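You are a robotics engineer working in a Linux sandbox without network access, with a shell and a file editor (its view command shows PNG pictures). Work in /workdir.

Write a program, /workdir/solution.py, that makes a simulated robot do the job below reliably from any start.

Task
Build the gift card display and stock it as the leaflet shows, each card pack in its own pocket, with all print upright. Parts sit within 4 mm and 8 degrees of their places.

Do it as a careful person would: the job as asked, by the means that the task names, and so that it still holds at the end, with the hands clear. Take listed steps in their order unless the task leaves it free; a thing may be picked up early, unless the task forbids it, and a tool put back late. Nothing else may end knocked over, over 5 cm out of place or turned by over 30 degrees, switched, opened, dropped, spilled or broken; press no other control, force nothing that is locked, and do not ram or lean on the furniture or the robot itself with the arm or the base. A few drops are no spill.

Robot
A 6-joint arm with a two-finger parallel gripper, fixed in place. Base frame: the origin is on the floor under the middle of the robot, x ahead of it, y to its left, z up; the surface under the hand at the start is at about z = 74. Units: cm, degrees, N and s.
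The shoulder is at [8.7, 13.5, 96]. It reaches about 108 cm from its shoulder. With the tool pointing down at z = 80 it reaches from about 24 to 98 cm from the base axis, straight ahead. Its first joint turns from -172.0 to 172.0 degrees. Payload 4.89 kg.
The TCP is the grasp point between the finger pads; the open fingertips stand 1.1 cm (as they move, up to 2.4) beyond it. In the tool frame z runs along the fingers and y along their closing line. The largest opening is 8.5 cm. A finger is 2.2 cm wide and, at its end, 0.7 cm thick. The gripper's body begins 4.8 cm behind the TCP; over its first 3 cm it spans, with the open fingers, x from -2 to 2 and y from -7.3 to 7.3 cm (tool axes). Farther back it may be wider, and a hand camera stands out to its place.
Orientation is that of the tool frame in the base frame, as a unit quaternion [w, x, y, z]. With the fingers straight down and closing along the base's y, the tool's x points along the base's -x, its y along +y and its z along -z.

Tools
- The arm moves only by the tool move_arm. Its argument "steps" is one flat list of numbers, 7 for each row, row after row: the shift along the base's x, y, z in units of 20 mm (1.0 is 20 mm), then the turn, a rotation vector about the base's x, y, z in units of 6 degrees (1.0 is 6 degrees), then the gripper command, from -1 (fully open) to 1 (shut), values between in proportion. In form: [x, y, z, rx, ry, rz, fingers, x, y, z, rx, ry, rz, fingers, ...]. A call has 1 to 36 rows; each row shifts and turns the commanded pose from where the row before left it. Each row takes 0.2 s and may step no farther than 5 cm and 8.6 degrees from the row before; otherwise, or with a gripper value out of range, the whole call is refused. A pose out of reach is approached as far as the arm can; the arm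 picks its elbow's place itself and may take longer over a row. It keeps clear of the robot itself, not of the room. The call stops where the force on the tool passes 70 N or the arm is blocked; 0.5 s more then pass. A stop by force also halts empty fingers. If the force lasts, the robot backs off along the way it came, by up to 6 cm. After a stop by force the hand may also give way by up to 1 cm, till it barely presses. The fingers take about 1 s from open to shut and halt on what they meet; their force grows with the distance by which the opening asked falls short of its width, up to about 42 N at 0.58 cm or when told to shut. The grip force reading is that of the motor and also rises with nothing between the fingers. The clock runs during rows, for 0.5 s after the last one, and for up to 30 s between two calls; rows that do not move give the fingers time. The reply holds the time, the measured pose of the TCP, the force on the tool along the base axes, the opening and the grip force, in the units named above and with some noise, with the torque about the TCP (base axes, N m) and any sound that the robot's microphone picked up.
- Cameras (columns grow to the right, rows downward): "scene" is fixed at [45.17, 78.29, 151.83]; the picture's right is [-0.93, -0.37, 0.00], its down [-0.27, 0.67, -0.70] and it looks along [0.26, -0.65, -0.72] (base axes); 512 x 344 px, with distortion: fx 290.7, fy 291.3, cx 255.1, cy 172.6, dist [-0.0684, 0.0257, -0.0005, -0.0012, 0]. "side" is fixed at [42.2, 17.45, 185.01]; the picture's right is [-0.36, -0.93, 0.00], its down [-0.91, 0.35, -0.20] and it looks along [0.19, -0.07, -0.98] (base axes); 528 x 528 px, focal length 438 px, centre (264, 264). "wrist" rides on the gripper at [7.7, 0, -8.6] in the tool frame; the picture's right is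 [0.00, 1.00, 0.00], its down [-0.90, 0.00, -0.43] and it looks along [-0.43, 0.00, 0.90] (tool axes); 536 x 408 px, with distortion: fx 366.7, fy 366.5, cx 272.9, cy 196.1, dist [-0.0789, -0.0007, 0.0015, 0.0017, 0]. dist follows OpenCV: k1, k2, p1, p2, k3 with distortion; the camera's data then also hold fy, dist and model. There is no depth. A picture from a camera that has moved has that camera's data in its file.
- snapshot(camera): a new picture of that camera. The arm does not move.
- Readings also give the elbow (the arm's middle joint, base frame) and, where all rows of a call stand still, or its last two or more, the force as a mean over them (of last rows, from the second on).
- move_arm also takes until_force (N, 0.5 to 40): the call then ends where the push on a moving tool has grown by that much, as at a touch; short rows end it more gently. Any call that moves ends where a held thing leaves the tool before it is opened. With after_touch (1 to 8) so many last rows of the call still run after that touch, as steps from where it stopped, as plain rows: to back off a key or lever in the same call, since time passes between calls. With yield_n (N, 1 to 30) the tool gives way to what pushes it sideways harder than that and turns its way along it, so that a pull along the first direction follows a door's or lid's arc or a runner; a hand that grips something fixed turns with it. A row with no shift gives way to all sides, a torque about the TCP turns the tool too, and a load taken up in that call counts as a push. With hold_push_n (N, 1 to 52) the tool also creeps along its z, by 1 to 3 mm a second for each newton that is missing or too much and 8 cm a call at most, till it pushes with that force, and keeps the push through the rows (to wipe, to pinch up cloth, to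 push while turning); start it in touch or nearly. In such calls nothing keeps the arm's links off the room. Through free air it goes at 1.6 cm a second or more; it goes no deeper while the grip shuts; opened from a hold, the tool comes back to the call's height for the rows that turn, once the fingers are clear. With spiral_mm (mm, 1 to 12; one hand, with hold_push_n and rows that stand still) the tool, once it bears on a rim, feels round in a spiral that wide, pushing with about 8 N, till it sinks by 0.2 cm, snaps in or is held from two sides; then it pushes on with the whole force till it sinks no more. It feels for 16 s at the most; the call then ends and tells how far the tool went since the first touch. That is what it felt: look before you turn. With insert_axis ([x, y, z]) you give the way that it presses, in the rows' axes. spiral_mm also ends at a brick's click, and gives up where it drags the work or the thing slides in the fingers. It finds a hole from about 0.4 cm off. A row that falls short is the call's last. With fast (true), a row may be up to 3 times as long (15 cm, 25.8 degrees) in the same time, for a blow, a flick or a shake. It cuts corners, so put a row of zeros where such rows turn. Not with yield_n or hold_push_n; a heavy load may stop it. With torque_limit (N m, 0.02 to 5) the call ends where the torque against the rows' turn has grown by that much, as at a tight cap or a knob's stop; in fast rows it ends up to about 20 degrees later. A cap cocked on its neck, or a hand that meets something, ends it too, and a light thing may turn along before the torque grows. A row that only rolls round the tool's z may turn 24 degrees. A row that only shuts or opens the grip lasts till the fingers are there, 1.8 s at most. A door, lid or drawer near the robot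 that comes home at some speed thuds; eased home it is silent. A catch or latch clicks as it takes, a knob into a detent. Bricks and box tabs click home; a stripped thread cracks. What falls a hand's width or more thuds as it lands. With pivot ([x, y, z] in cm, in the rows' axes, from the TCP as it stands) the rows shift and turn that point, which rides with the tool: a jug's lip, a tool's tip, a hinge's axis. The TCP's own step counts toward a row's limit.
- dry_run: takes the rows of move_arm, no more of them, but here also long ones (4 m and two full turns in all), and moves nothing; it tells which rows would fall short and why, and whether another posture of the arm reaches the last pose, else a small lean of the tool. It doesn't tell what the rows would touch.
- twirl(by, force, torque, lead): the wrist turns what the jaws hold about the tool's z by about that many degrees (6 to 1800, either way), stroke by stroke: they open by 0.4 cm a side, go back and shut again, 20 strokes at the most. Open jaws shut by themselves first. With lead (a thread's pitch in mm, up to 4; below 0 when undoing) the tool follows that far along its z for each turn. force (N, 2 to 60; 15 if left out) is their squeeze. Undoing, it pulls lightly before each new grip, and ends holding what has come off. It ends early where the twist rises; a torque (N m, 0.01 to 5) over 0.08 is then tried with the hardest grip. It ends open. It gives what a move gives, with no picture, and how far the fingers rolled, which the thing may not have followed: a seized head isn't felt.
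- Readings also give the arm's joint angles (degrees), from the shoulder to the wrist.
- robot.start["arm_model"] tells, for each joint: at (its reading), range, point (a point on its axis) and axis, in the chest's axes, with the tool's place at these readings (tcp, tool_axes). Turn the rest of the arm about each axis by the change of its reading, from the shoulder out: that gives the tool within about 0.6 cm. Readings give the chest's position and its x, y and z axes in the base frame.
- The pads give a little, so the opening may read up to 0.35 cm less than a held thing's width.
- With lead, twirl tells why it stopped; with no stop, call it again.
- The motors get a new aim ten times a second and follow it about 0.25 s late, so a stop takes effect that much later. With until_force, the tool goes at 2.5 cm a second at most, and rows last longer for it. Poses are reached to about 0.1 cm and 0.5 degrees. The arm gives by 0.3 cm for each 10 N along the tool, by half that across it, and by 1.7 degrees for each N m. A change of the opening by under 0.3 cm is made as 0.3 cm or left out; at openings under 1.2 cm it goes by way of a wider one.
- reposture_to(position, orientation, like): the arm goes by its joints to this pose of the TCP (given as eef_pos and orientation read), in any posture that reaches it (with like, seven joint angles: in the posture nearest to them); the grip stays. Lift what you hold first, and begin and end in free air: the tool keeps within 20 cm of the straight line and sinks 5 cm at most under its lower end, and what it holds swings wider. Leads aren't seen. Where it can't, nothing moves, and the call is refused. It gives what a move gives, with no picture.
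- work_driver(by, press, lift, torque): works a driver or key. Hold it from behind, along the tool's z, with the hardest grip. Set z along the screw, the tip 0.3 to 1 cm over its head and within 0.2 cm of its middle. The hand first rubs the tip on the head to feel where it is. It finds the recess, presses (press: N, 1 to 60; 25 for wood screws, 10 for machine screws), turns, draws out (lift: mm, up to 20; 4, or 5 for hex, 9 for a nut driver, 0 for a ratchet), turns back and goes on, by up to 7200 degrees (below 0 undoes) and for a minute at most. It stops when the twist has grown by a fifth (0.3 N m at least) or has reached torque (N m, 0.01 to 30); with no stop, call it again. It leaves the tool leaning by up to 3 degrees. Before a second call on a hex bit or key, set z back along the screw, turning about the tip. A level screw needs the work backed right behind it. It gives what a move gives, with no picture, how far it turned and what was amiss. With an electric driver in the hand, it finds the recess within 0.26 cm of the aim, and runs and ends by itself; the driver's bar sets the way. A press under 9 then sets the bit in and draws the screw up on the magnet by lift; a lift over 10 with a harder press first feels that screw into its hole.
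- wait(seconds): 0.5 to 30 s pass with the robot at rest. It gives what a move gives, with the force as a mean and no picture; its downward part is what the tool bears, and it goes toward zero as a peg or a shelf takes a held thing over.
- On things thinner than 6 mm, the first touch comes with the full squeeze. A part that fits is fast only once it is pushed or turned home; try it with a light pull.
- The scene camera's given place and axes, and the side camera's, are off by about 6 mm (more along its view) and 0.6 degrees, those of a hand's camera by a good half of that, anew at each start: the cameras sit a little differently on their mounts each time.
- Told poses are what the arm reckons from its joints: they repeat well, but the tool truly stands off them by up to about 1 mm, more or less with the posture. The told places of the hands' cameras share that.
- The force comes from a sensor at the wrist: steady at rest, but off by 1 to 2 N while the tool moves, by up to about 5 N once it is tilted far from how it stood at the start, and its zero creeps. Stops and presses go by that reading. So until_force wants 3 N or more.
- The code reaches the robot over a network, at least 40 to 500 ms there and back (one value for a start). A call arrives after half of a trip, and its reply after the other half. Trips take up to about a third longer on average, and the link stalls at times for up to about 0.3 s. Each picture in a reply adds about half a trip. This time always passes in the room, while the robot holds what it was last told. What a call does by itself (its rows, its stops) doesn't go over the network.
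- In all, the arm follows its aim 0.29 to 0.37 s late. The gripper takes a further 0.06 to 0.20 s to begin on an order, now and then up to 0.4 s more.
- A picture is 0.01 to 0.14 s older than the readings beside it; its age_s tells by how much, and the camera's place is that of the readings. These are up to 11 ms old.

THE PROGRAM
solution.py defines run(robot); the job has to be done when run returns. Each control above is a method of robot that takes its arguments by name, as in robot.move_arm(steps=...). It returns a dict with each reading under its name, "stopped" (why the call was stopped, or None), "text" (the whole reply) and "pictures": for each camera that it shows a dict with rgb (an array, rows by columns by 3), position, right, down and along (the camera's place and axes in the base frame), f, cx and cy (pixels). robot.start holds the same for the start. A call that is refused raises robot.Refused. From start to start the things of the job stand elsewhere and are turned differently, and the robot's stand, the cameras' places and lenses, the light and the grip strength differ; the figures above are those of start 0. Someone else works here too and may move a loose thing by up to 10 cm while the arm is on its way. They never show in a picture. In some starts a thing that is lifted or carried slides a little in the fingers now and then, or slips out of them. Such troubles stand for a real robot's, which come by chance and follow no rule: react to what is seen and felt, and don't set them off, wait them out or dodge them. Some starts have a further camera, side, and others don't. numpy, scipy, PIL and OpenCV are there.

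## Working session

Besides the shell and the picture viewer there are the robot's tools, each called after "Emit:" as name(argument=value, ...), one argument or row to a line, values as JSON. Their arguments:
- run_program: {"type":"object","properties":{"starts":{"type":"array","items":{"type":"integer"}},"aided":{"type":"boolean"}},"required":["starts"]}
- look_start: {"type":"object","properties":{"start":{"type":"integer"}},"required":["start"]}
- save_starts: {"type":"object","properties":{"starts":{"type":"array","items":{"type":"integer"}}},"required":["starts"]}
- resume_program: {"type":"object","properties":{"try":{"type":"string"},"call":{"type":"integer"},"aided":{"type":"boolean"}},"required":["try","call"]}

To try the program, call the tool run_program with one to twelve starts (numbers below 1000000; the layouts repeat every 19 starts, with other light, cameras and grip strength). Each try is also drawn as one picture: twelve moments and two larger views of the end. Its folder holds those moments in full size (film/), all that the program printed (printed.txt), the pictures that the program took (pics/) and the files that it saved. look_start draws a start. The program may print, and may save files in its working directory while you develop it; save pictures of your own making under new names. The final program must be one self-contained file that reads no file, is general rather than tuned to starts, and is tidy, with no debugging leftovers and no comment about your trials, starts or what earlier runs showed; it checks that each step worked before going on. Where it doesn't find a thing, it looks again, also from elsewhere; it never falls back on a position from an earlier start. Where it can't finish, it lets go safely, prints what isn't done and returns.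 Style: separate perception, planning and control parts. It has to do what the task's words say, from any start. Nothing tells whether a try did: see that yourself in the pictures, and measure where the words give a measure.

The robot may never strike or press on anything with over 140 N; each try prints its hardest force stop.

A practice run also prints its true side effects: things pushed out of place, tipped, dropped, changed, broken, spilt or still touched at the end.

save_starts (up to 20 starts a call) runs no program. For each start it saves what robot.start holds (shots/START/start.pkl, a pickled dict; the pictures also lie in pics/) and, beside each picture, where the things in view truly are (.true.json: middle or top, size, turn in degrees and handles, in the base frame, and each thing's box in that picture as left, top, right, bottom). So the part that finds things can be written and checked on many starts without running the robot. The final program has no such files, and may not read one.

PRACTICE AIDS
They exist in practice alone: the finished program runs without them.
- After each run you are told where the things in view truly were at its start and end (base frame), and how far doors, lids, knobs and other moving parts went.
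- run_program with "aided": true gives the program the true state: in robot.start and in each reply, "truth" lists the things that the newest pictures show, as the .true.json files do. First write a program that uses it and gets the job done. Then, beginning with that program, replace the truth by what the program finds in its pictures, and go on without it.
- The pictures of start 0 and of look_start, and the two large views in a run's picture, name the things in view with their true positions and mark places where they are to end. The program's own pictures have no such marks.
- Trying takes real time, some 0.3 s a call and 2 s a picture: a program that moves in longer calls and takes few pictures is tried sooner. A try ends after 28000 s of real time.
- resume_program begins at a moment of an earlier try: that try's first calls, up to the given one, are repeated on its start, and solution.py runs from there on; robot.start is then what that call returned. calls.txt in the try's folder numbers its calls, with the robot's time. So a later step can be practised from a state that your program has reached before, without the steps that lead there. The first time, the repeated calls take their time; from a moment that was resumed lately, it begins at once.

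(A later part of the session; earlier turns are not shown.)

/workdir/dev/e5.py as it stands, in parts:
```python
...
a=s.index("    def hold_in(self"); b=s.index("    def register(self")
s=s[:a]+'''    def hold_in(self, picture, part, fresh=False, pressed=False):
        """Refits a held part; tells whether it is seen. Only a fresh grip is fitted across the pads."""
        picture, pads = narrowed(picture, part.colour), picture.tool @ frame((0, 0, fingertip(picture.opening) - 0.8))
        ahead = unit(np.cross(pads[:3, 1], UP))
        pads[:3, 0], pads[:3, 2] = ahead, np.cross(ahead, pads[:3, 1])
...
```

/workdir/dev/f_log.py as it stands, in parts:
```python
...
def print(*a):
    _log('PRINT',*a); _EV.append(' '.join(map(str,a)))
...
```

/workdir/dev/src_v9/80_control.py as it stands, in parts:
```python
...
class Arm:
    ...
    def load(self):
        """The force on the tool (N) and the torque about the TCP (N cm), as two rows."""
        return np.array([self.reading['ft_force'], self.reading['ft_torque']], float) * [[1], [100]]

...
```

View /workdir/view/ends.png

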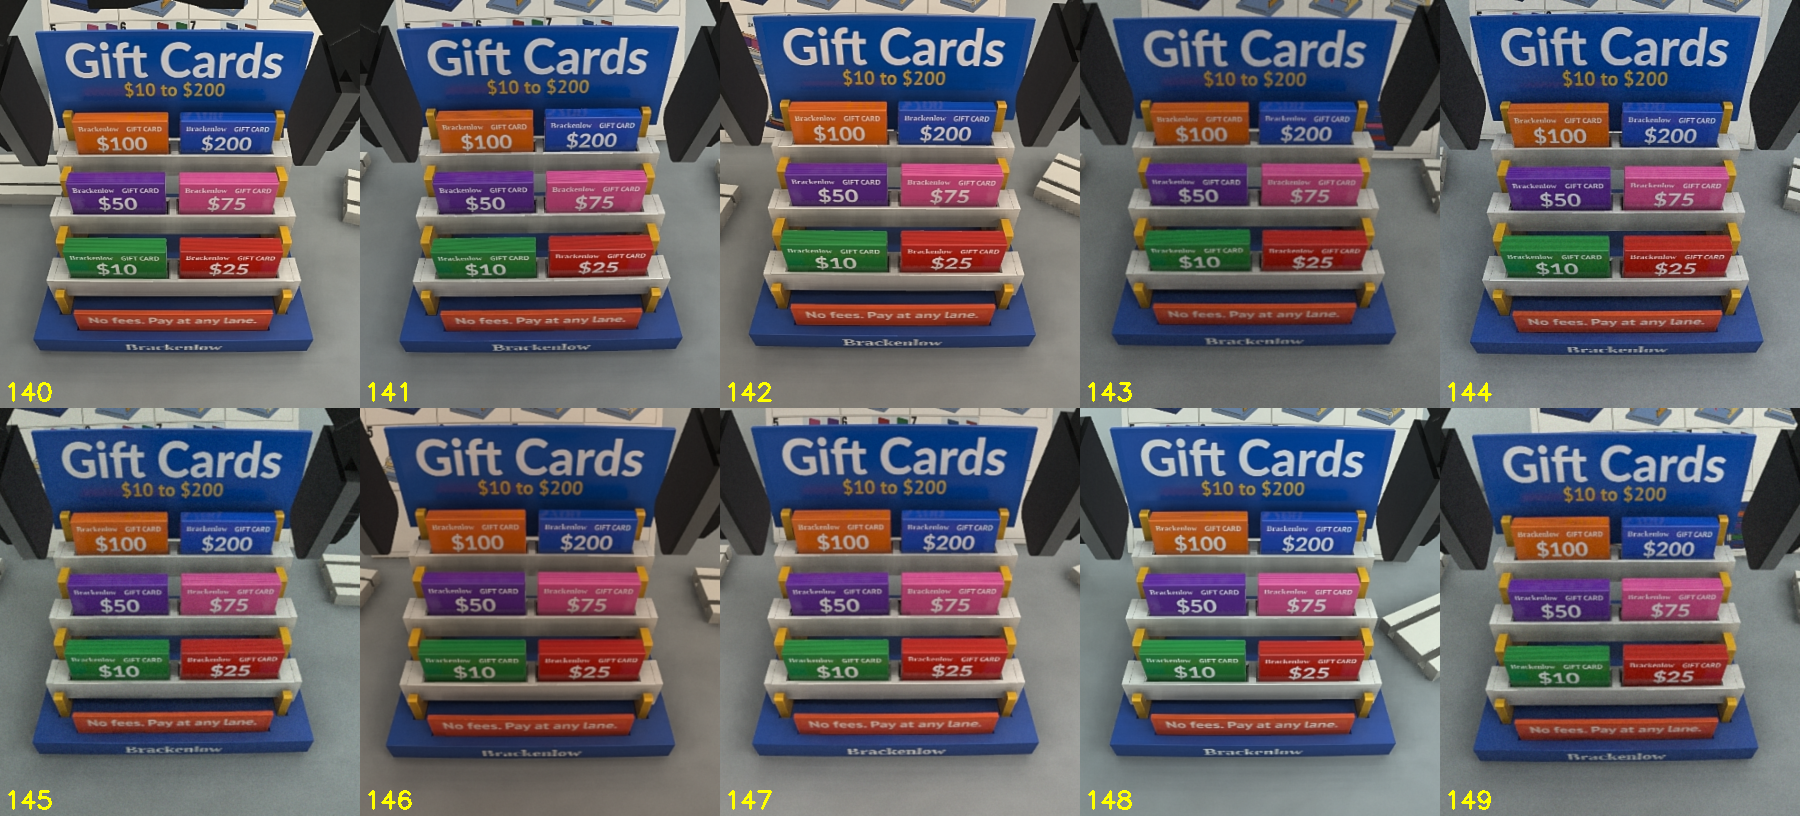

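Emit:
run_program(
  starts=[150,151,152,153,154,155,156,157,158,159],
)

```text
start 150: the program ran to its end; ended at 916 s after 458 calls; force stops 0; side effects: none; picture: runs/028_start150/film.png
truly, at the start (base frame, cm): stepped side middle [77.0, -41.9, 81.9], turned -108.0 degrees; stepped side middle [81.8, -43.5, 81.9], turned -108.0 degrees; card shelf middle [46.5, 10.4, 75.6], turned 94.0 degrees; card shelf middle [58.0, 16.9, 75.6], turned -95.0 degrees; card shelf middle [66.3, 16.3, 75.6], turned -101.0 degrees; green card pack middle [63.3, -33.4, 76.7], turned 148.0 degrees; red card pack middle [80.5, -3.2, 76.7], turned -89.0 degrees; purple card pack middle [41.9, -36.3, 76.7], turned -90.0 degrees; pink card pack middle [78.4, -26.8, 76.7], turned -171.0 degrees; orange card pack middle [46.0, -24.0, 76.7], turned 126.0 degrees; blue card pack middle [74.2, -56.0, 76.7], turned -175.0 degrees; orange strip middle [74.5, 19.9, 76.8], turned -85.0 degrees; header sign middle [78.8, 20.3, 79.8], turned -85.0 degrees; sign rack middle [76.7, 20.1, 75.0], turned -85.0 degrees
truly, at the end (base frame, cm): stepped side middle [63.3, -2.9, 82.1], turned 0.0 degrees; stepped side middle [63.3, -23.1, 82.1], turned 0.0 degrees; card shelf middle [57.8, -13.1, 78.8], turned 90.0 degrees; card shelf middle [62.6, -13.0, 82.0], turned 90.0 degrees; card shelf middle [67.4, -13.1, 85.2], turned 90.0 degrees; green card pack middle [57.8, -8.2, 81.1], turned 90.0 degrees; red card pack middle [57.8, -17.8, 81.1], turned -90.0 degrees; purple card pack middle [62.6, -8.2, 84.3], turned -90.0 degrees; pink card pack middle [62.5, -17.8, 84.3], turned 90.0 degrees; orange card pack middle [67.3, -8.3, 87.5], turned 90.0 degrees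; blue card pack middle [67.3, -17.9, 87.5], turned 90.0 degrees; orange strip middle [54.1, -13.0, 77.0], turned -90.0 degrees; header sign middle [70.0, -13.0, 91.5], turned -90.0 degrees; display base middle [62.5, -13.0, 75.3], turned -90.0 degrees
Looking again, as the arm stopped on its way: stopped in row 5: the held thing left the tool; the commanded pose is now the measured one.
Looking again, as the arm stopped on its way: stopped in row 16: the held thing left the tool; the commanded pose is now the measured one.
Looking again, as the arm stopped on its way: stopped in row 5: the held thing left the tool; the commanded pose is now the measured one.
The display is built and stocked.

start 151: the program ran to its end; ended at 831 s after 454 calls; force stops 0; side effects: none; picture: runs/028_start151/film.png
truly, at the start (base frame, cm): stepped side middle [79.1, -19.6, 81.9], turned -106.0 degrees; stepped side middle [83.9, -20.9, 81.9], turned -106.0 degrees; card shelf middle [49.4, 6.0, 75.6], turned -70.0 degrees; card shelf middle [55.9, 45.9, 75.6], turned 66.0 degrees; card shelf middle [67.1, 32.7, 75.6], turned -103.0 degrees; green card pack middle [47.0, -8.7, 76.7], turned 13.0 degrees; red card pack middle [65.4, -28.9, 76.7], turned 167.0 degrees; purple card pack middle [82.5, 5.8, 76.7], turned -124.0 degrees; pink card pack middle [69.0, -21.0, 76.7], turned -171.0 degrees; orange card pack middle [58.0, -11.5, 76.7], turned 177.0 degrees; blue card pack middle [45.9, -15.9, 76.7], turned 178.0 degrees; orange strip middle [80.6, 39.2, 76.8], turned -102.0 degrees; header sign middle [84.8, 38.4, 79.8], turned -102.0 degrees; display base middle [67.5, 7.0, 75.3], turned -90.0 degrees
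truly, at the end (base frame, cm): stepped side middle [68.3, 17.1, 82.1], turned 0.0 degrees; stepped side middle [68.3, -3.1, 82.1], turned 0.0 degrees; card shelf middle [62.8, 6.9, 78.8], turned -90.0 degrees; card shelf middle [67.6, 6.9, 82.0], turned -90.0 degrees; card shelf middle [72.4, 7.0, 85.2], turned -90.0 degrees; green card pack middle [62.8, 11.7, 81.1], turned 90.0 degrees; red card pack middle [62.8, 2.0, 81.1], turned -90.0 degrees; purple card pack middle [67.6, 11.6, 84.3], turned -90.0 degrees; pink card pack middle [67.6, 2.0, 84.3], turned -90.0 degrees; orange card pack middle [72.5, 11.8, 87.5], turned -90.0 degrees; blue card pack middle [72.4, 2.3, 87.5], turned 90.0 degrees; orange strip middle [59.1, 7.0, 77.0], turned -90.0 degrees; header sign middle [75.1, 6.9, 91.5], turned -90.0 degrees; display base middle [67.5, 7.0, 75.3], turned -90.0 degrees
Looking again, as the arm stopped on its way: stopped in row 7: the held thing left the tool; the commanded pose is now the measured one.
Looking again, as the arm stopped on its way: stopped in row 9: the held thing left the tool; the commanded pose is now the measured one.
The display is built and stocked.

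start 152: the program ran to its end; ended at 748 s after 343 calls; force stops 0; side effects: none; picture: runs/028_start152/film.png
truly, at the start (base frame, cm): stepped side middle [82.2, -21.1, 81.9], turned -90.0 degrees; stepped side middle [87.2, -21.1, 81.9], turned -90.0 degrees; card shelf middle [49.7, 15.5, 75.6], turned 137.0 degrees; card shelf middle [59.9, 42.6, 75.6], turned -89.0 degrees; card shelf middle [72.6, 38.7, 75.6], turned 127.0 degrees; green card pack middle [90.4, -7.6, 76.7], turned -47.0 degrees; red card pack middle [67.6, -25.5, 76.7], turned -79.0 degrees; purple card pack middle [71.5, -38.3, 76.7], turned 85.0 degrees; pink card pack middle [61.3, -27.4, 76.7], turned 122.0 degrees; orange card pack middle [79.1, -33.1, 76.7], turned -162.0 degrees; blue card pack middle [54.0, -14.4, 76.7], turned -13.0 degrees; orange strip middle [86.0, 38.3, 76.8], turned -90.0 degrees; header sign middle [90.3, 38.3, 79.8], turned -90.0 degrees
truly, at the end (base frame, cm): stepped side middle [73.3, 17.1, 82.1], turned 0.0 degrees; stepped side middle [73.3, -3.1, 82.1], turned 0.0 degrees; card shelf middle [67.8, 6.9, 78.8], turned 90.0 degrees; card shelf middle [72.6, 7.0, 82.0], turned 90.0 degrees; card shelf middle [77.4, 6.9, 85.2], turned 90.0 degrees; green card pack middle [67.8, 11.6, 81.1], turned 90.0 degrees; red card pack middle [67.8, 1.9, 81.1], turned 90.0 degrees; purple card pack middle [72.6, 11.8, 84.3], turned -90.0 degrees; pink card pack middle [72.6, 2.1, 84.3], turned -90.0 degrees; orange card pack middle [77.5, 11.7, 87.5], turned 90.0 degrees; blue card pack middle [77.5, 2.1, 87.5], turned -90.0 degrees; orange strip middle [64.1, 7.0, 77.0], turned -90.0 degrees; header sign middle [80.1, 6.9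, 91.5], turned -90.0 degrees; display base middle [72.5, 7.0, 75.3], turned -90.0 degrees
The display is built and stocked.

start 153: the program ran to its end; ended at 786 s after 356 calls; force stops 0; side effects: none; picture: runs/028_start153/film.png
truly, at the start (base frame, cm): stepped side middle [76.7, -25.8, 81.9], turned -99.0 degrees; stepped side middle [81.6, -26.6, 81.9], turned -99.0 degrees; card shelf middle [56.1, 10.0, 75.6], turned -100.0 degrees; card shelf middle [68.6, 29.0, 75.6], turned -87.0 degrees; card shelf middle [76.6, 24.4, 75.6], turned -100.0 degrees; green card pack middle [68.8, -42.8, 76.7], turned 151.0 degrees; red card pack middle [88.8, -2.4, 76.7], turned 76.0 degrees; purple card pack middle [55.4, -14.4, 76.7], turned -97.0 degrees; pink card pack middle [58.8, -37.0, 76.7], turned -112.0 degrees; orange card pack middle [69.0, -21.6, 76.7], turned -98.0 degrees; blue card pack middle [79.5, -45.8, 76.7], turned -122.0 degrees; orange strip middle [85.0, 23.3, 76.8], turned -98.0 degrees; header sign middle [89.2, 22.8, 79.8], turned -98.0 degrees; display base middle [72.5, -3.0, 75.3], turned -90.0 degrees; sign rack middle [87.2, 23.0, 75.0], turned -98.0 degrees
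truly, at the end (base frame, cm): stepped side middle [73.3, 7.1, 82.1], turned 0.0 degrees; stepped side middle [73.3, -13.1, 82.1], turned 0.0 degrees; card shelf middle [67.8, -3.1, 78.8], turned 90.0 degrees; card shelf middle [72.6, -3.0, 82.0], turned -90.0 degrees; card shelf middle [77.4, -3.0, 85.2], turned 90.0 degrees; green card pack middle [67.8, 1.8, 81.1], turned 90.0 degrees; red card pack middle [67.9, -7.9, 81.1], turned -90.0 degrees; purple card pack middle [72.7, 1.8, 84.3], turned 90.0 degrees; pink card pack middle [72.6, -7.8, 84.3], turned 90.0 degrees; orange card pack middle [77.4, 1.8, 87.5], turned 90.0 degrees; blue card pack middle [77.4, -7.8, 87.5], turned 90.0 degrees; orange strip middle [64.1, -3.0, 77.0], turned -90.0 degrees; header sign middle [80.1, -3.0, 91.5], turned -90.0 degrees; display base middle [72.5, -3.0, 75.3], turned -90.0 degrees; side rack middle [79.2, -26.2, 75.0], turned -99.0 degrees
The display is built and stocked.

start 154: the program ran to its end; ended at 802 s after 411 calls; force stops 0; side effects: none; picture: runs/028_start154/film.png
truly, at the start (base frame, cm): stepped side middle [91.0, -24.0, 81.9], turned -105.0 degrees; stepped side middle [95.8, -25.3, 81.9], turned -105.0 degrees; card shelf middle [55.1, 30.8, 75.6], turned -150.0 degrees; card shelf middle [60.1, 8.1, 75.6], turned -103.0 degrees; card shelf middle [73.1, 33.5, 75.6], turned -73.0 degrees; green card pack middle [78.0, -11.5, 76.7], turned -151.0 degrees; red card pack middle [93.4, 16.3, 76.7], turned -113.0 degrees; purple card pack middle [59.0, -8.9, 76.7], turned 122.0 degrees; pink card pack middle [77.3, -20.3, 76.7], turned 105.0 degrees; orange card pack middle [90.2, -9.4, 76.7], turned -98.0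 degrees; blue card pack middle [49.2, -27.4, 76.7], turned 98.0 degrees; orange strip middle [90.4, 39.7, 76.8], turned -86.0 degrees; header sign middle [94.7, 40.0, 79.8], turned -86.0 degrees
truly, at the end (base frame, cm): stepped side middle [78.3, 17.1, 82.1], turned 0.0 degrees; stepped side middle [78.3, -3.1, 82.1], turned 0.0 degrees; card shelf middle [77.6, 7.0, 82.0], turned -90.0 degrees; card shelf middle [72.8, 7.0, 78.8], turned -90.0 degrees; card shelf middle [82.4, 7.0, 85.2], turned 90.0 degrees; green card pack middle [72.8, 11.8, 81.1], turned -90.0 degrees; red card pack middle [72.8, 2.1, 81.1], turned -90.0 degrees; purple card pack middle [77.6, 11.7, 84.3], turned -90.0 degrees; pink card pack middle [77.6, 2.1, 84.3], turned -90.0 degrees; orange card pack middle [82.4, 11.7, 87.5], turned -90.0 degrees; blue card pack middle [82.3, 2.1, 87.5], turned -90.0 degrees; orange strip middle [69.1, 6.9, 77.0], turned -90.0 degrees; header sign middle [85.0, 7.0, 91.5], turned -90.0 degrees; display base middle [77.5, 7.0, 75.3], turned -90.0 degrees
Looking again, as there is no way to the red pack.
Looking again, as there is no way to the red pack.
The display is built and stocked.

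start 155: the program ran to its end; ended at 774 s after 371 calls; force stops 0; side effects: none; picture: runs/028_start155/film.png
truly, at the start (base frame, cm): stepped side middle [70.6, -42.3, 81.9], turned -73.0 degrees; stepped side middle [75.4, -40.8, 81.9], turned -73.0 degrees; card shelf middle [40.2, 16.3, 75.6], turned -98.0 degrees; card shelf middle [55.0, 16.0, 75.6], turned -125.0 degrees; card shelf middle [66.0, 20.5, 75.6], turned -88.0 degrees; green card pack middle [62.3, -30.9, 76.7], turned 123.0 degrees; red card pack middle [91.2, -35.7, 76.7], turned 79.0 degrees; purple card pack middle [76.6, -21.3, 76.7], turned 78.0 degrees; pink card pack middle [33.0, -36.6, 76.7], turned 136.0 degrees; orange card pack middle [53.1, -34.6, 76.7], turned 3.0 degrees; blue card pack middle [60.9, -53.2, 76.7], turned -28.0 degrees; orange strip middle [73.2, 18.6, 76.8], turned -73.0 degrees; header sign middle [77.3, 19.9, 79.8], turned -73.0 degrees; side rack middle [73.0, -41.6, 75.0], turned -73.0 degrees
truly, at the end (base frame, cm): stepped side middle [63.3, 2.1, 82.1], turned 0.0 degrees; stepped side middle [63.3, -18.1, 82.1], turned 0.0 degrees; card shelf middle [57.8, -8.1, 78.8], turned 90.0 degrees; card shelf middle [62.6, -8.0, 82.0], turned -90.0 degrees; card shelf middle [67.4, -7.9, 85.2], turned 90.0 degrees; green card pack middle [57.9, -3.3, 81.1], turned -90.0 degrees; red card pack middle [57.9, -12.8, 81.1], turned -90.0 degrees; purple card pack middle [62.6, -3.2, 84.3], turned 90.0 degrees; pink card pack middle [62.7, -12.8, 84.3], turned -90.0 degrees; orange card pack middle [67.5, -3.1, 87.5], turned 90.0 degrees; blue card pack middle [67.5, -12.8, 87.5], turned 90.0 degrees; orange strip middle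 [54.1, -8.0, 77.0], turned -90.0 degrees; header sign middle [70.1, -8.0, 91.5], turned -90.0 degrees; display base middle [62.5, -8.0, 75.3], turned -90.0 degrees
The display is built and stocked.

start 156: the program ran to its end; ended at 1777 s after 939 calls; force stops 0; side effects: none; picture: runs/028_start156/film.png
truly, at the start (base frame, cm): stepped side middle [90.9, -39.3, 81.9], turned -84.0 degrees; stepped side middle [95.9, -38.7, 81.9], turned -84.0 degrees; card shelf middle [56.9, 24.2, 75.6], turned 67.0 degrees; card shelf middle [73.0, 25.3, 75.6], turned 92.0 degrees; card shelf middle [82.8, 17.5, 75.6], turned -93.0 degrees; green card pack middle [56.0, -29.0, 76.7], turned 98.0 degrees; red card pack middle [73.9, -37.5, 76.7], turned 4.0 degrees; purple card pack middle [94.1, -10.6, 76.7], turned -16.0 degrees; pink card pack middle [76.6, -51.8, 76.7], turned -107.0 degrees; orange card pack middle [71.6, -27.9, 76.7], turned -128.0 degrees; blue card pack middle [61.0, -42.1, 76.7], turned -4.0 degrees; orange strip middle [90.2, 19.9, 76.8], turned -96.0 degrees; header sign middle [94.5, 19.4, 79.8], turned -96.0 degrees; display base middle [77.5, -8.0, 75.3], turned -90.0 degrees
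truly, at the end (base frame, cm): stepped side middle [78.3, 2.1, 82.1], turned 0.0 degrees; stepped side middle [78.3, -18.1, 82.1], turned 0.0 degrees; card shelf middle [72.8, -8.0, 78.8], turned 90.0 degrees; card shelf middle [77.6, -7.9, 82.0], turned -90.0 degrees; card shelf middle [82.4, -7.9, 85.2], turned -90.0 degrees; green card pack middle [72.8, -3.0, 81.1], turned 89.0 degrees; red card pack middle [72.8, -12.7, 81.1], turned -90.0 degrees; purple card pack middle [77.6, -3.0, 84.3], turned -90.0 degrees; pink card pack middle [77.7, -12.7, 84.3], turned 90.0 degrees; orange card pack middle [82.4, -3.1, 87.5], turned -90.0 degrees; blue card pack middle [64.5, -42.8, 76.7], turned 0.0 degrees; orange strip middle [69.1, -8.0, 77.0], turned -90.0 degrees; header sign middle [85.1, -8.0, 91.5], turned -90.0 degrees; display base middle [77.5, -8.0, 75.3], turned -90.0 degrees
Looking again, as the arm stopped on its way: stopped in row 13: the held thing left the tool; the commanded pose is now the measured one.
Looking again, as the shelf has moved.
Looking again, as the arm stopped on its way: stopped in row 18: the held thing left the tool; the commanded pose is now the measured one.
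Looking again, as the blue pack has moved.
Looking again, as the blue pack is not in the grip.
Looking again, as the blue pack is not in the grip.
Looking again, as the blue pack is not in the grip.
Looking again, as the blue pack is not in the grip.
Looking again, as the blue pack is not in the grip.
Looking again, as the blue pack is not in the grip.
Looking again, as the blue pack is not in the grip.
Looking again, as the blue pack is not in the grip.
Looking again, as the blue pack is not in the grip.
Looking again, as the blue pack is not in the grip.
Stopped, as all attempts are used up. Not done: blue pack.

start 157: the program ran to its end; ended at 694 s after 356 calls; force stops 0; side effects: none; picture: runs/028_start157/film.png
truly, at the start (base frame, cm): stepped side middle [62.7, -21.9, 81.9], turned -104.0 degrees; stepped side middle [67.6, -23.1, 81.9], turned -104.0 degrees; card shelf middle [48.9, 38.4, 75.6], turned -113.0 degrees; card shelf middle [59.0, 32.9, 75.6], turned -92.0 degrees; card shelf middle [65.6, 35.3, 75.6], turned -97.0 degrees; green card pack middle [48.1, -32.6, 76.7], turned 155.0 degrees; red card pack middle [48.0, 10.6, 76.7], turned -50.0 degrees; purple card pack middle [58.8, -42.2, 76.7], turned 61.0 degrees; pink card pack middle [75.7, -35.9, 76.7], turned -61.0 degrees; orange card pack middle [67.6, -43.2, 76.7], turned -136.0 degrees; blue card pack middle [45.0, -6.9, 76.7], turned 107.0 degrees; orange strip middle [72.1, 33.7, 76.8], turned -92.0 degrees; header sign middle [76.4, 33.6, 79.8], turned -92.0 degrees; side rack middle [65.1, -22.5, 75.0], turned -104.0 degrees; display base middle [62.5, 2.0, 75.3], turned -90.0 degrees; leaflet middle [84.2, -7.0, 87.3], turned -92.0 degrees
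truly, at the end (base frame, cm): stepped side middle [63.3, 12.1, 82.1], turned 0.0 degrees; stepped side middle [63.3, -8.1, 82.1], turned 0.0 degrees; card shelf middle [57.8, 1.9, 78.8], turned 90.0 degrees; card shelf middle [62.6, 1.9, 82.0], turned 90.0 degrees; card shelf middle [67.4, 2.0, 85.2], turned 90.0 degrees; green card pack middle [57.8, 6.8, 81.1], turned 90.0 degrees; red card pack middle [57.8, -3.0, 81.1], turned -90.0 degrees; purple card pack middle [62.6, 6.8, 84.3], turned -90.0 degrees; pink card pack middle [62.6, -2.9, 84.3], turned -91.0 degrees; orange card pack middle [67.5, 6.8, 87.5], turned 90.0 degrees; blue card pack middle [67.4, -2.8, 87.5], turned 90.0 degrees; orange strip middle [54.1, 1.9, 77.0], turned -90.0 degrees; header sign middle [70.1, 1.9, 91.5], turned -90.0 degrees; display base middle [62.5, 2.0, 75.3], turned -90.0 degrees; side rack middle [65.1, -22.5, 75.0], turned -104.0 degrees; leaflet middle [84.2, -7.0, 87.3], turned -92.0 degrees
The display is built and stocked.

start 158: the program ran to its end; ended at 743 s after 359 calls; force stops 0; side effects: none; picture: runs/028_start158/film.png
truly, at the start (base frame, cm): stepped side middle [75.0, -34.3, 81.9], turned -98.0 degrees; stepped side middle [79.9, -34.9, 81.9], turned -98.0 degrees; card shelf middle [57.7, 26.0, 75.6], turned 93.0 degrees; card shelf middle [66.1, 17.7, 75.6], turned -89.0 degrees; card shelf middle [71.7, 20.6, 75.6], turned -90.0 degrees; green card pack middle [89.8, -48.3, 76.7], turned -141.0 degrees; red card pack middle [72.3, -53.9, 76.7], turned -169.0 degrees; purple card pack middle [46.9, -0.7, 76.7], turned -137.0 degrees; pink card pack middle [38.8, -18.5, 76.7], turned 17.0 degrees; orange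 card pack middle [63.1, -37.7, 76.7], turned -15.0 degrees; blue card pack middle [52.5, -38.1, 76.7], turned -166.0 degrees; orange strip middle [79.1, 19.3, 76.8], turned -78.0 degrees; header sign middle [83.3, 20.2, 79.8], turned -78.0 degrees; display base middle [67.5, -8.0, 75.3], turned -90.0 degrees; side rack middle [77.4, -34.6, 75.0], turned -98.0 degrees
truly, at the end (base frame, cm): stepped side middle [68.3, 2.1, 82.1], turned 0.0 degrees; stepped side middle [68.3, -18.1, 82.1], turned 0.0 degrees; card shelf middle [62.8, -7.9, 78.8], turned 90.0 degrees; card shelf middle [67.6, -8.0, 82.0], turned -90.0 degrees; card shelf middle [72.4, -7.9, 85.2], turned 90.0 degrees; green card pack middle [62.8, -3.0, 81.1], turned 90.0 degrees; red card pack middle [62.8, -12.6, 81.1], turned 91.0 degrees; purple card pack middle [67.6, -3.2, 84.3], turned -90.0 degrees; pink card pack middle [67.6, -12.8, 84.3], turned 90.0 degrees; orange card pack middle [72.4, -3.0, 87.5], turned -90.0 degrees; blue card pack middle [72.3, -12.7, 87.5], turned -90.0 degrees; orange strip middle [59.1, -8.0, 77.0], turned -90.0 degrees; header sign middle [74.9, -8.0, 91.5], turned -90.0 degrees; display base middle [67.5, -8.0, 75.3], turned -90.0 degrees; side rack middle [77.4, -34.6, 75.0], turned -98.0 degrees; leaflet middle [93.9, -15.0, 87.3], turned -90.0 degrees
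Looking again, as the shelf has moved.
The display is built and stocked.

start 159: the program ran to its end; ended at 643 s after 364 calls; force stops 0; side effects: none; picture: runs/028_start159/film.png
truly, at the start (base frame, cm): stepped side middle [69.5, -30.6, 81.9], turned -110.0 degrees; stepped side middle [74.2, -32.3, 81.9], turned -110.0 degrees; card shelf middle [43.5, 9.5, 75.6], turned -60.0 degrees; card shelf middle [55.7, 23.7, 75.6], turned -88.0 degrees; card shelf middle [67.9, 27.1, 75.6], turned -95.0 degrees; green card pack middle [85.8, -35.1, 76.7], turned -112.0 degrees; red card pack middle [78.0, -12.4, 76.7], turned 87.0 degrees; purple card pack middle [53.2, -39.1, 76.7], turned -146.0 degrees; pink card pack middle [68.7, -46.1, 76.7], turned 22.0 degrees; orange card pack middle [76.0, 0.5, 76.7], turned 84.0 degrees; blue card pack middle [57.0, -28.4, 76.7], turned 33.0 degrees; orange strip middle [74.6, 18.4, 76.8], turned -91.0 degrees; header sign middle [78.9, 18.4, 79.8], turned -91.0 degrees; display base middle [62.5, -3.0, 75.3], turned -90.0 degrees; sign rack middle [76.9, 18.4, 75.0], turned -91.0 degrees; side rack middle [71.9, -31.4, 75.0], turned -110.0 degrees
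truly, at the end (base frame, cm): stepped side middle [63.3, 7.1, 82.1], turned 0.0 degrees; stepped side middle [63.3, -13.1, 82.1], turned 0.0 degrees; card shelf middle [57.8, -3.1, 78.8], turned -90.0 degrees; card shelf middle [62.6, -3.1, 82.0], turned -90.0 degrees; card shelf middle [67.4, -3.1, 85.2], turned 90.0 degrees; green card pack middle [57.8, 1.6, 81.1], turned -90.0 degrees; red card pack middle [57.8, -7.9, 81.1], turned -90.0 degrees; purple card pack middle [62.6, 1.8, 84.3], turned 91.0 degrees; pink card pack middle [62.7, -7.9, 84.3], turned -90.0 degrees; orange card pack middle [67.4, 1.8, 87.5], turned -90.0 degrees; blue card pack middle [67.4, -7.9, 87.5], turned -90.0 degrees; orange strip middle [54.1, -3.0, 77.0], turned -90.0 degrees; header sign middle [70.0, -3.1, 91.5], turned -90.0 degrees; display base middle [62.5, -3.0, 75.3], turned -90.0 degrees; sign rack middle [77.0, 18.4, 75.0], turned -91.0 degrees; side rack middle [71.9, -31.4, 75.0], turned -110.0 degrees
The display is built and stocked.
```

```bash
cd /workdir/runs/028_start156 && head -c 1200 calls.txt; echo ...; wc calls.txt; ls pics | wc -l; cat ../../dev/f_log.py; cat ../../dev/f_resume.py
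```

```text
1 3.1 s move_arm
2 3.3 s snapshot
3 6.5 s move_arm
4 6.7 s snapshot
5 9.7 s move_arm
6 9.8 s snapshot
7 13.3 s move_arm
8 13.4 s snapshot
9 16.1 s move_arm
10 16.2 s snapshot
11 19.8 s move_arm
12 20.0 s snapshot
13 24.6 s move_arm
14 24.7 s snapshot
15 27.8 s move_arm
16 27.9 s snapshot
17 33.0 s move_arm
18 33.1 s snapshot
19 37.4 s move_arm
20 37.5 s snapshot
21 42.0 s move_arm
22 42.1 s snapshot
23 46.6 s move_arm
24 46.7 s snapshot
25 51.4 s move_arm
26 51.5 s snapshot
27 77.8 s move_arm
28 77.9 s snapshot
29 80.0 s move_arm
30 83.0 s move_arm
31 83.1 s snapshot
32 86.0 s move_arm
33 87.8 s move_arm
34 89.9 s move_arm
35 90.0 s snapshot
36 93.8 s move_arm
37 95.0 s move_arm
38 96.0 s move_arm
39 98.3 s move_arm
40 101.5 s move_arm
41 101.7 s snapshot
42 105.2 s move_arm
43 105.3 s snapshot
44 108.8 s move_arm
45 108.9 s snapshot
46 112.3 s move_arm
47 112.5 s snapshot
48 129.4 s move_arm
49 129.5 s snapshot
50 130.8 s move_arm
51 133.8 s move_arm
52 133.9 s snapshot
53 135.8 s move_arm
54 137.6 s move_arm
55 140.5 s move_arm
56 140.7 s snapshot
57 146.6 s move_arm
58 146.8 s snapshot
59 149.8 s move_arm
60 149.9 s snapshot
61 151.2 s move_arm
62 152.2 s move_arm
63 154.9 s mov...
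  939  3756 20004 calls.txt
608
import pickle,time,traceback,builtins
_L=[]; _T0=time.time(); _CALLS=[]; _LOGF=open('log.txt','w'); _EV=[]
np.set_printoptions(precision=2,suppress=True,linewidth=200)
_PK=open('rec.pkl','wb')
def _dump(x): pickle.dump(x,_PK); _PK.flush()
def _log(*a): builtins.print(*a,file=_LOGF,flush=True)
def print(*a):
    _log('PRINT',*a); _EV.append(' '.join(map(str,a)))
class _Rec:
    def __init__(s,r): s.r=r; s.start=r.start; s.Refused=r.Refused; s.n=0; s.truth=None; s.np=0
    def __getattr__(s,name):
        def call(**k):
            out=getattr(s.r,name)(**k); s.n+=1; _dump(('call',name,k,{a:b for a,b in out.items() if a!='pictures'}))
            if out.get('truth'): s.truth=out['truth']
            if name=='snapshot': s.np+=1; _log(f'  #{s.n} snap {s.np-1}')
            else: _log(f"  #{s.n} {name} {len(k.get('steps',[]))//7}r {k.get('until_force','')} t={out['time']} p={out['eef_pos']} F={out['ft_force']} T={out['ft_torque']} w={out['width']} g={out['gripper_force']}",out['stopped'] or '',*[l for l in out['text'].split('\n') if 'sound' in l or 'heard' in l])
            return out
        return call
def _wrap(cls,name,after):
    f=getattr(cls,name)
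    def g(self,*a,**k):
        t=time.process_time()
        try: r=f(self,*a,**k)
        except Trouble as e: _log(f'{name} TROUBLE {e}'); raise
        m=after(self,r,*a,**k)
        if m: _log(f'{name}: {m} ({time.process_time()-t:.1f}s)')
        return r
    setattr(cls,name,g)
_fe=fit_edges; _FITS=[]; _LAST=[]
def fit_edges(pictures,things,anchor,spread,others=()):
    f=_fe(pictures,things,anchor,spread,others); _LAST.append(f); return f
def _best():
    f=max(_LAST,key=lambda f:f.merit,default=None); n=len(_LAST); _LAST.clear()
    return f'sup {f.support:.2f} weak {f.weakest:.2f} of {f.expected:.0f} n{n}' if f else ''
def _clear(cls,name):
    f=getattr(cls,name)
    def g(self,*a,**k):
        _LAST.clear(); self._was={t:t.pose for t in self.known()}; return f(self,*a,**k)
    setattr(cls,name,g)
def _note(s,kind,t):
    _dump(('fit',_REC.n,kind,t.name,None if t.pose is None else t.pose.copy(),[(o.name,o.pose.copy()) for o in s.known(t)],s.camera.error,s.camera.mount,s._was.get(t)))
    if t.pose is None: return 'NONE'
    return offset(s._was[t],t.pose) if t in s._was else f'at {t.middle} up {t.pose[2,:3]}'
for _n in('refit','hold_in','register','find','find_at'): _clear(Scene,_n)
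_wrap(Scene,'refit',lambda s,r,t,*a:f'{t.name} {r} {_note(s,"refit",t)} {_best()}')
_wrap(Scene,'hold_in',lambda s,r,p,t,*a,**k:f'{t.name} {r} {_note(s,"hold",t)} {_best()}')
_wrap(Scene,'register',lambda s,r,*a,**k:f'{r} {_note(s,"register",s.base)} {_best()}')
_wrap(Scene,'find',lambda s,r,t,*a:f'{t.name} {_note(s,"find",t)} {_best()}')
_wrap(Scene,'face_print',lambda s,r,t,*a,**k:f'{t.name} up {t.pose[2,:3]}' if _REC.n>30 and t.pose is not None and t.shape in PRINTED and t.pose[2,2]<0.9 else None)
_wrap(Scene,'find_at',lambda s,r,t,p,place:f'== {t.name} {_note(s,"at",t) is None or ""} {None if t.pose is None else offset(place,t.pose)} {_best()}')
_wrap(Planner,'plan',lambda s,r,*a:(f'{r.part.name} -> {r.seat.name if hasattr(r,"seat") else "DRAG "+str(r.shift)} tilt {angle_between(r.pick.grasp.tool(r.part.pose)[:3,2],-UP):.0f} tips {offset(POINTING_DOWN,r.pick.grasp.tips)} roll {r.pick.roll} open {r.pick.opening:.1f} back {r.pick.back} lift {r.pick.lift:.1f}' if r else 'NONE'))
_wrap(Router,'route',lambda s,r,*a:'NONE' if r is None else None)
_wrap(Job,'plan_drop',lambda s,r,*a:f'hover {r.hover:.1f} rel {r.release:.1f} open {r.opening:.1f} back {r.back}')
_wrap(Job,'take',lambda s,r,*a:f'hold {offset(POINTING_DOWN,s.hand.hold)}')
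_wrap(Job,'put',lambda s,r,*a:'ok')
_wrap(Job,'measure',lambda s,r,seat,**k:f'part-seat {offset(seat.pose,s.hand.part.pose if s.hand.part.pose[:3,0]@seat.pose[:3,0]>0 else s.hand.part.pose@HALF_TURN)}')
_run=run
def run(robot):
    global _REC
    _REC=_Rec(robot); _dump(('start',{a:b for a,b in robot.start.items() if a!='pictures'}))
    try: _run(_REC)
    except Exception: _log(traceback.format_exc()); _EV.append(traceback.format_exc()[-300:])
    finally:
        builtins.print(len(_EV)-1,'troubles;',_EV[-1][:300])
# practice only: restores what the program knew at a call of an earlier try
def _take_stock(self):
    name,upto=open('/workdir/dev/resume.txt').read().split()[:2]; fits=[]
    with open(f'/workdir/runs/{name}/rec.pkl','rb') as f:
        while True:
            try: x=pickle.load(f)
            except Exception: break
            if x[0]=='fit': fits.append(x[1:])
    sc=self.scene
    def restore(fit):
        n,kind,nm,pose,oth,ce,mo,was=fit
        sc.camera.error,sc.camera.mount,sc.camera.calibrated,sc.camera.sightings=ce,mo,True,50
        for t in [sc.base,sc.leaflet,*sc.racks,*sc.parts]: t.pose=None
        for nm,p in [(nm,pose),*oth]:
            if p is None: continue
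            t=sc.racks[int(p[1,3]>0)] if nm=='rack' else next(t for t in [sc.base,sc.leaflet,*sc.parts] if t.name==nm and t.pose is None)
            t.pose=p
    restore(next(f for f in fits if f[1]=='refit' and f[2]=='side')); self._first=[copy(t) for t in sc.known()]; self._slots={t:t.pose for t in sc.known() if t.racked}
    restore([f for f in fits if f[0]<=int(upto)][-1])
    self.seats=assembly_order(sc.base,{(2,-1):'orange',(2,1):'blue',(1,-1):'purple',(1,1):'pink',(0,-1):'green',(0,1):'red'})
    for seat in self.seats: seat.part=next((p for p in sc.parts if seat.turn_of(p) is not None),None)
    skip=open('/workdir/dev/resume.txt').read().split()[2:]
    self.seats=[s for s in self.seats if s.part or not any(k in s.name for k in skip)]
    self.hand.arm.grip(8.5); _REC.n+=40
    if any(s.part is None and not any(map(s.takes,self.loose)) for s in self.seats): self.review(sc.base.middle)
    _pi=Planner.__init__
    def init(p,router,things): _pi(p,router,self._first); p.slots=self._slots
    Planner.__init__=init
Lookout.take_stock=_take_stock
```

```bash
cd /workdir/runs/028_start156 && python - <<'EOF'
import json,glob,os,numpy as np
fs=sorted(glob.glob('pics/*_wrist.json'),key=lambda f:int(os.path.basename(f).split('_')[0]))
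print(len(fs), json.load(open(fs[5])).keys())
for i,f in enumerate(fs):
    d=json.load(open(f)); p=np.array(d['position']); a=np.array(d['along'])
    hit=p+a*(76-p[2])/a[2]
    if np.linalg.norm(hit[:2]-(63,-42))<16 and i>30: print(i,os.path.basename(f)[:-11],np.round(p,1),np.round(hit[:2]),end=' | ')
    if i>150: break
EOF
```

```text
302 dict_keys(['position', 'right', 'down', 'along', 'f', 'cx', 'cy', 'fy', 'dist', 'model', 'age_s'])
64 224 [ 66.8 -34.4  91.6] [ 71. -28.] | 65 229 [ 66.8 -34.3  90.4] [ 71. -29.] | 70 245 [ 53.3 -41.5  95.6] [ 63. -42.] | 71 248 [ 53.5 -41.5  91.5] [ 61. -42.] | 72 252 [ 53.5 -41.5  90.3] [ 60. -42.] | 
```

```bash
cd /workdir/runs/028_start156 && python - <<'EOF'
import json,glob,os,numpy as np
fs=sorted(glob.glob('pics/*_wrist.json'),key=lambda f:int(os.path.basename(f).split('_')[0]))
for i,f in enumerate(fs):
    d=json.load(open(f)); p=np.array(d['position']); a=np.array(d['along'])
    hit=p+a*(76-p[2])/a[2]
    if 70<=i<135: print(i,os.path.basename(f)[:-11],*np.round(p).astype(int),'>',*np.round(hit[:2]).astype(int),end=' | ')
EOF
```

```text
70 245 53 -41 96 > 63 -42 | 71 248 53 -41 91 > 61 -42 | 72 252 53 -41 90 > 60 -42 | 73 259 54 -8 104 > 81 -8 | 74 261 61 -41 113 > 73 -25 | 75 263 55 -19 113 > 73 -26 | 76 265 75 -6 113 > 73 -25 | 77 267 82 -20 108 > 82 -5 | 78 272 54 -8 104 > 81 -8 | 79 274 74 -31 113 > 82 -12 | 80 276 63 -9 113 > 82 -13 | 81 278 80 7 113 > 82 -12 | 82 280 82 -5 108 > 83 -20 | 83 283 82 -5 104 > 83 -18 | 84 292 54 -8 104 > 81 -8 | 85 294 74 -31 113 > 82 -13 | 86 296 63 -9 113 > 82 -13 | 87 298 80 7 113 > 82 -13 | 88 300 83 -1 106 > 82 -26 | 89 304 83 -2 102 > 82 -23 | 90 312 54 -8 104 > 81 -8 | 91 314 74 -31 113 > 82 -13 | 92 316 63 -9 113 > 83 -13 | 93 318 81 7 113 > 82 -13 | 94 321 82 -16 110 > 83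 -9 | 95 324 82 -16 106 > 83 -11 | 96 332 54 -8 104 > 81 -8 | 97 334 74 -30 113 > 82 -12 | 98 336 63 -9 113 > 82 -12 | 99 339 80 7 113 > 82 -12 | 100 341 82 -10 110 > 83 -16 | 101 344 82 -9 106 > 83 -14 | 102 352 53 -8 104 > 81 -8 | 103 354 74 -30 113 > 82 -12 | 104 356 63 -9 113 > 82 -12 | 105 359 80 7 113 > 82 -12 | 106 361 82 -25 106 > 83 1 | 107 364 82 -24 102 > 82 -2 | 108 372 53 -8 104 > 81 -8 | 109 374 74 -31 113 > 82 -13 | 110 377 63 -10 113 > 83 -13 | 111 379 80 7 113 > 82 -12 | 112 381 82 -23 108 > 83 -7 | 113 384 82 -23 104 > 83 -10 | 114 392 53 -8 103 > 81 -8 | 115 394 74 -31 113 > 82 -13 | 116 397 63 -10 113 > 82 -13 | 117 399 80 7 113 > 82 -13 | 118 401 82 -18 108 > 83 -2 | 119 404 82 -18 104 > 83 -4 | 120 412 54 -8 103 > 81 -8 | 121 414 74 -31 113 > 83 -13 | 122 417 63 -9 113 > 83 -13 | 123 419 81 7 113 > 82 -13 | 124 421 82 -3 108 > 83 -17 | 125 424 82 -3 104 > 83 -15 | 126 432 53 -8 104 > 81 -8 | 127 434 74 -31 113 > 82 -13 | 128 436 63 -10 113 > 83 -13 | 129 438 80 7 113 > 82 -12 | 130 441 82 -8 108 > 83 -23 | 131 444 82 -8 104 > 83 -21 | 132 452 54 -8 104 > 81 -8 | 133 454 74 -31 113 > 83 -13 | 134 456 63 -9 113 > 83 -13 | 
```

```bash
cd /workdir/runs/028_start156 && python - <<'EOF'
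import cv2,numpy as np
ims=[]
for n in (252,259,261,263,267,272,276,280,283):
    im=np.ascontiguousarray(cv2.imread(f'pics/{n}_wrist.png')[::-1,::-1]); cv2.putText(im,str(n),(4,400),0,0.8,(0,255,255),2); ims.append(im)
cv2.imwrite('/workdir/view/a.png',np.vstack([np.hstack(ims[i:i+3]) for i in range(0,9,3)]))
EOF
```

```text
(no output)
```

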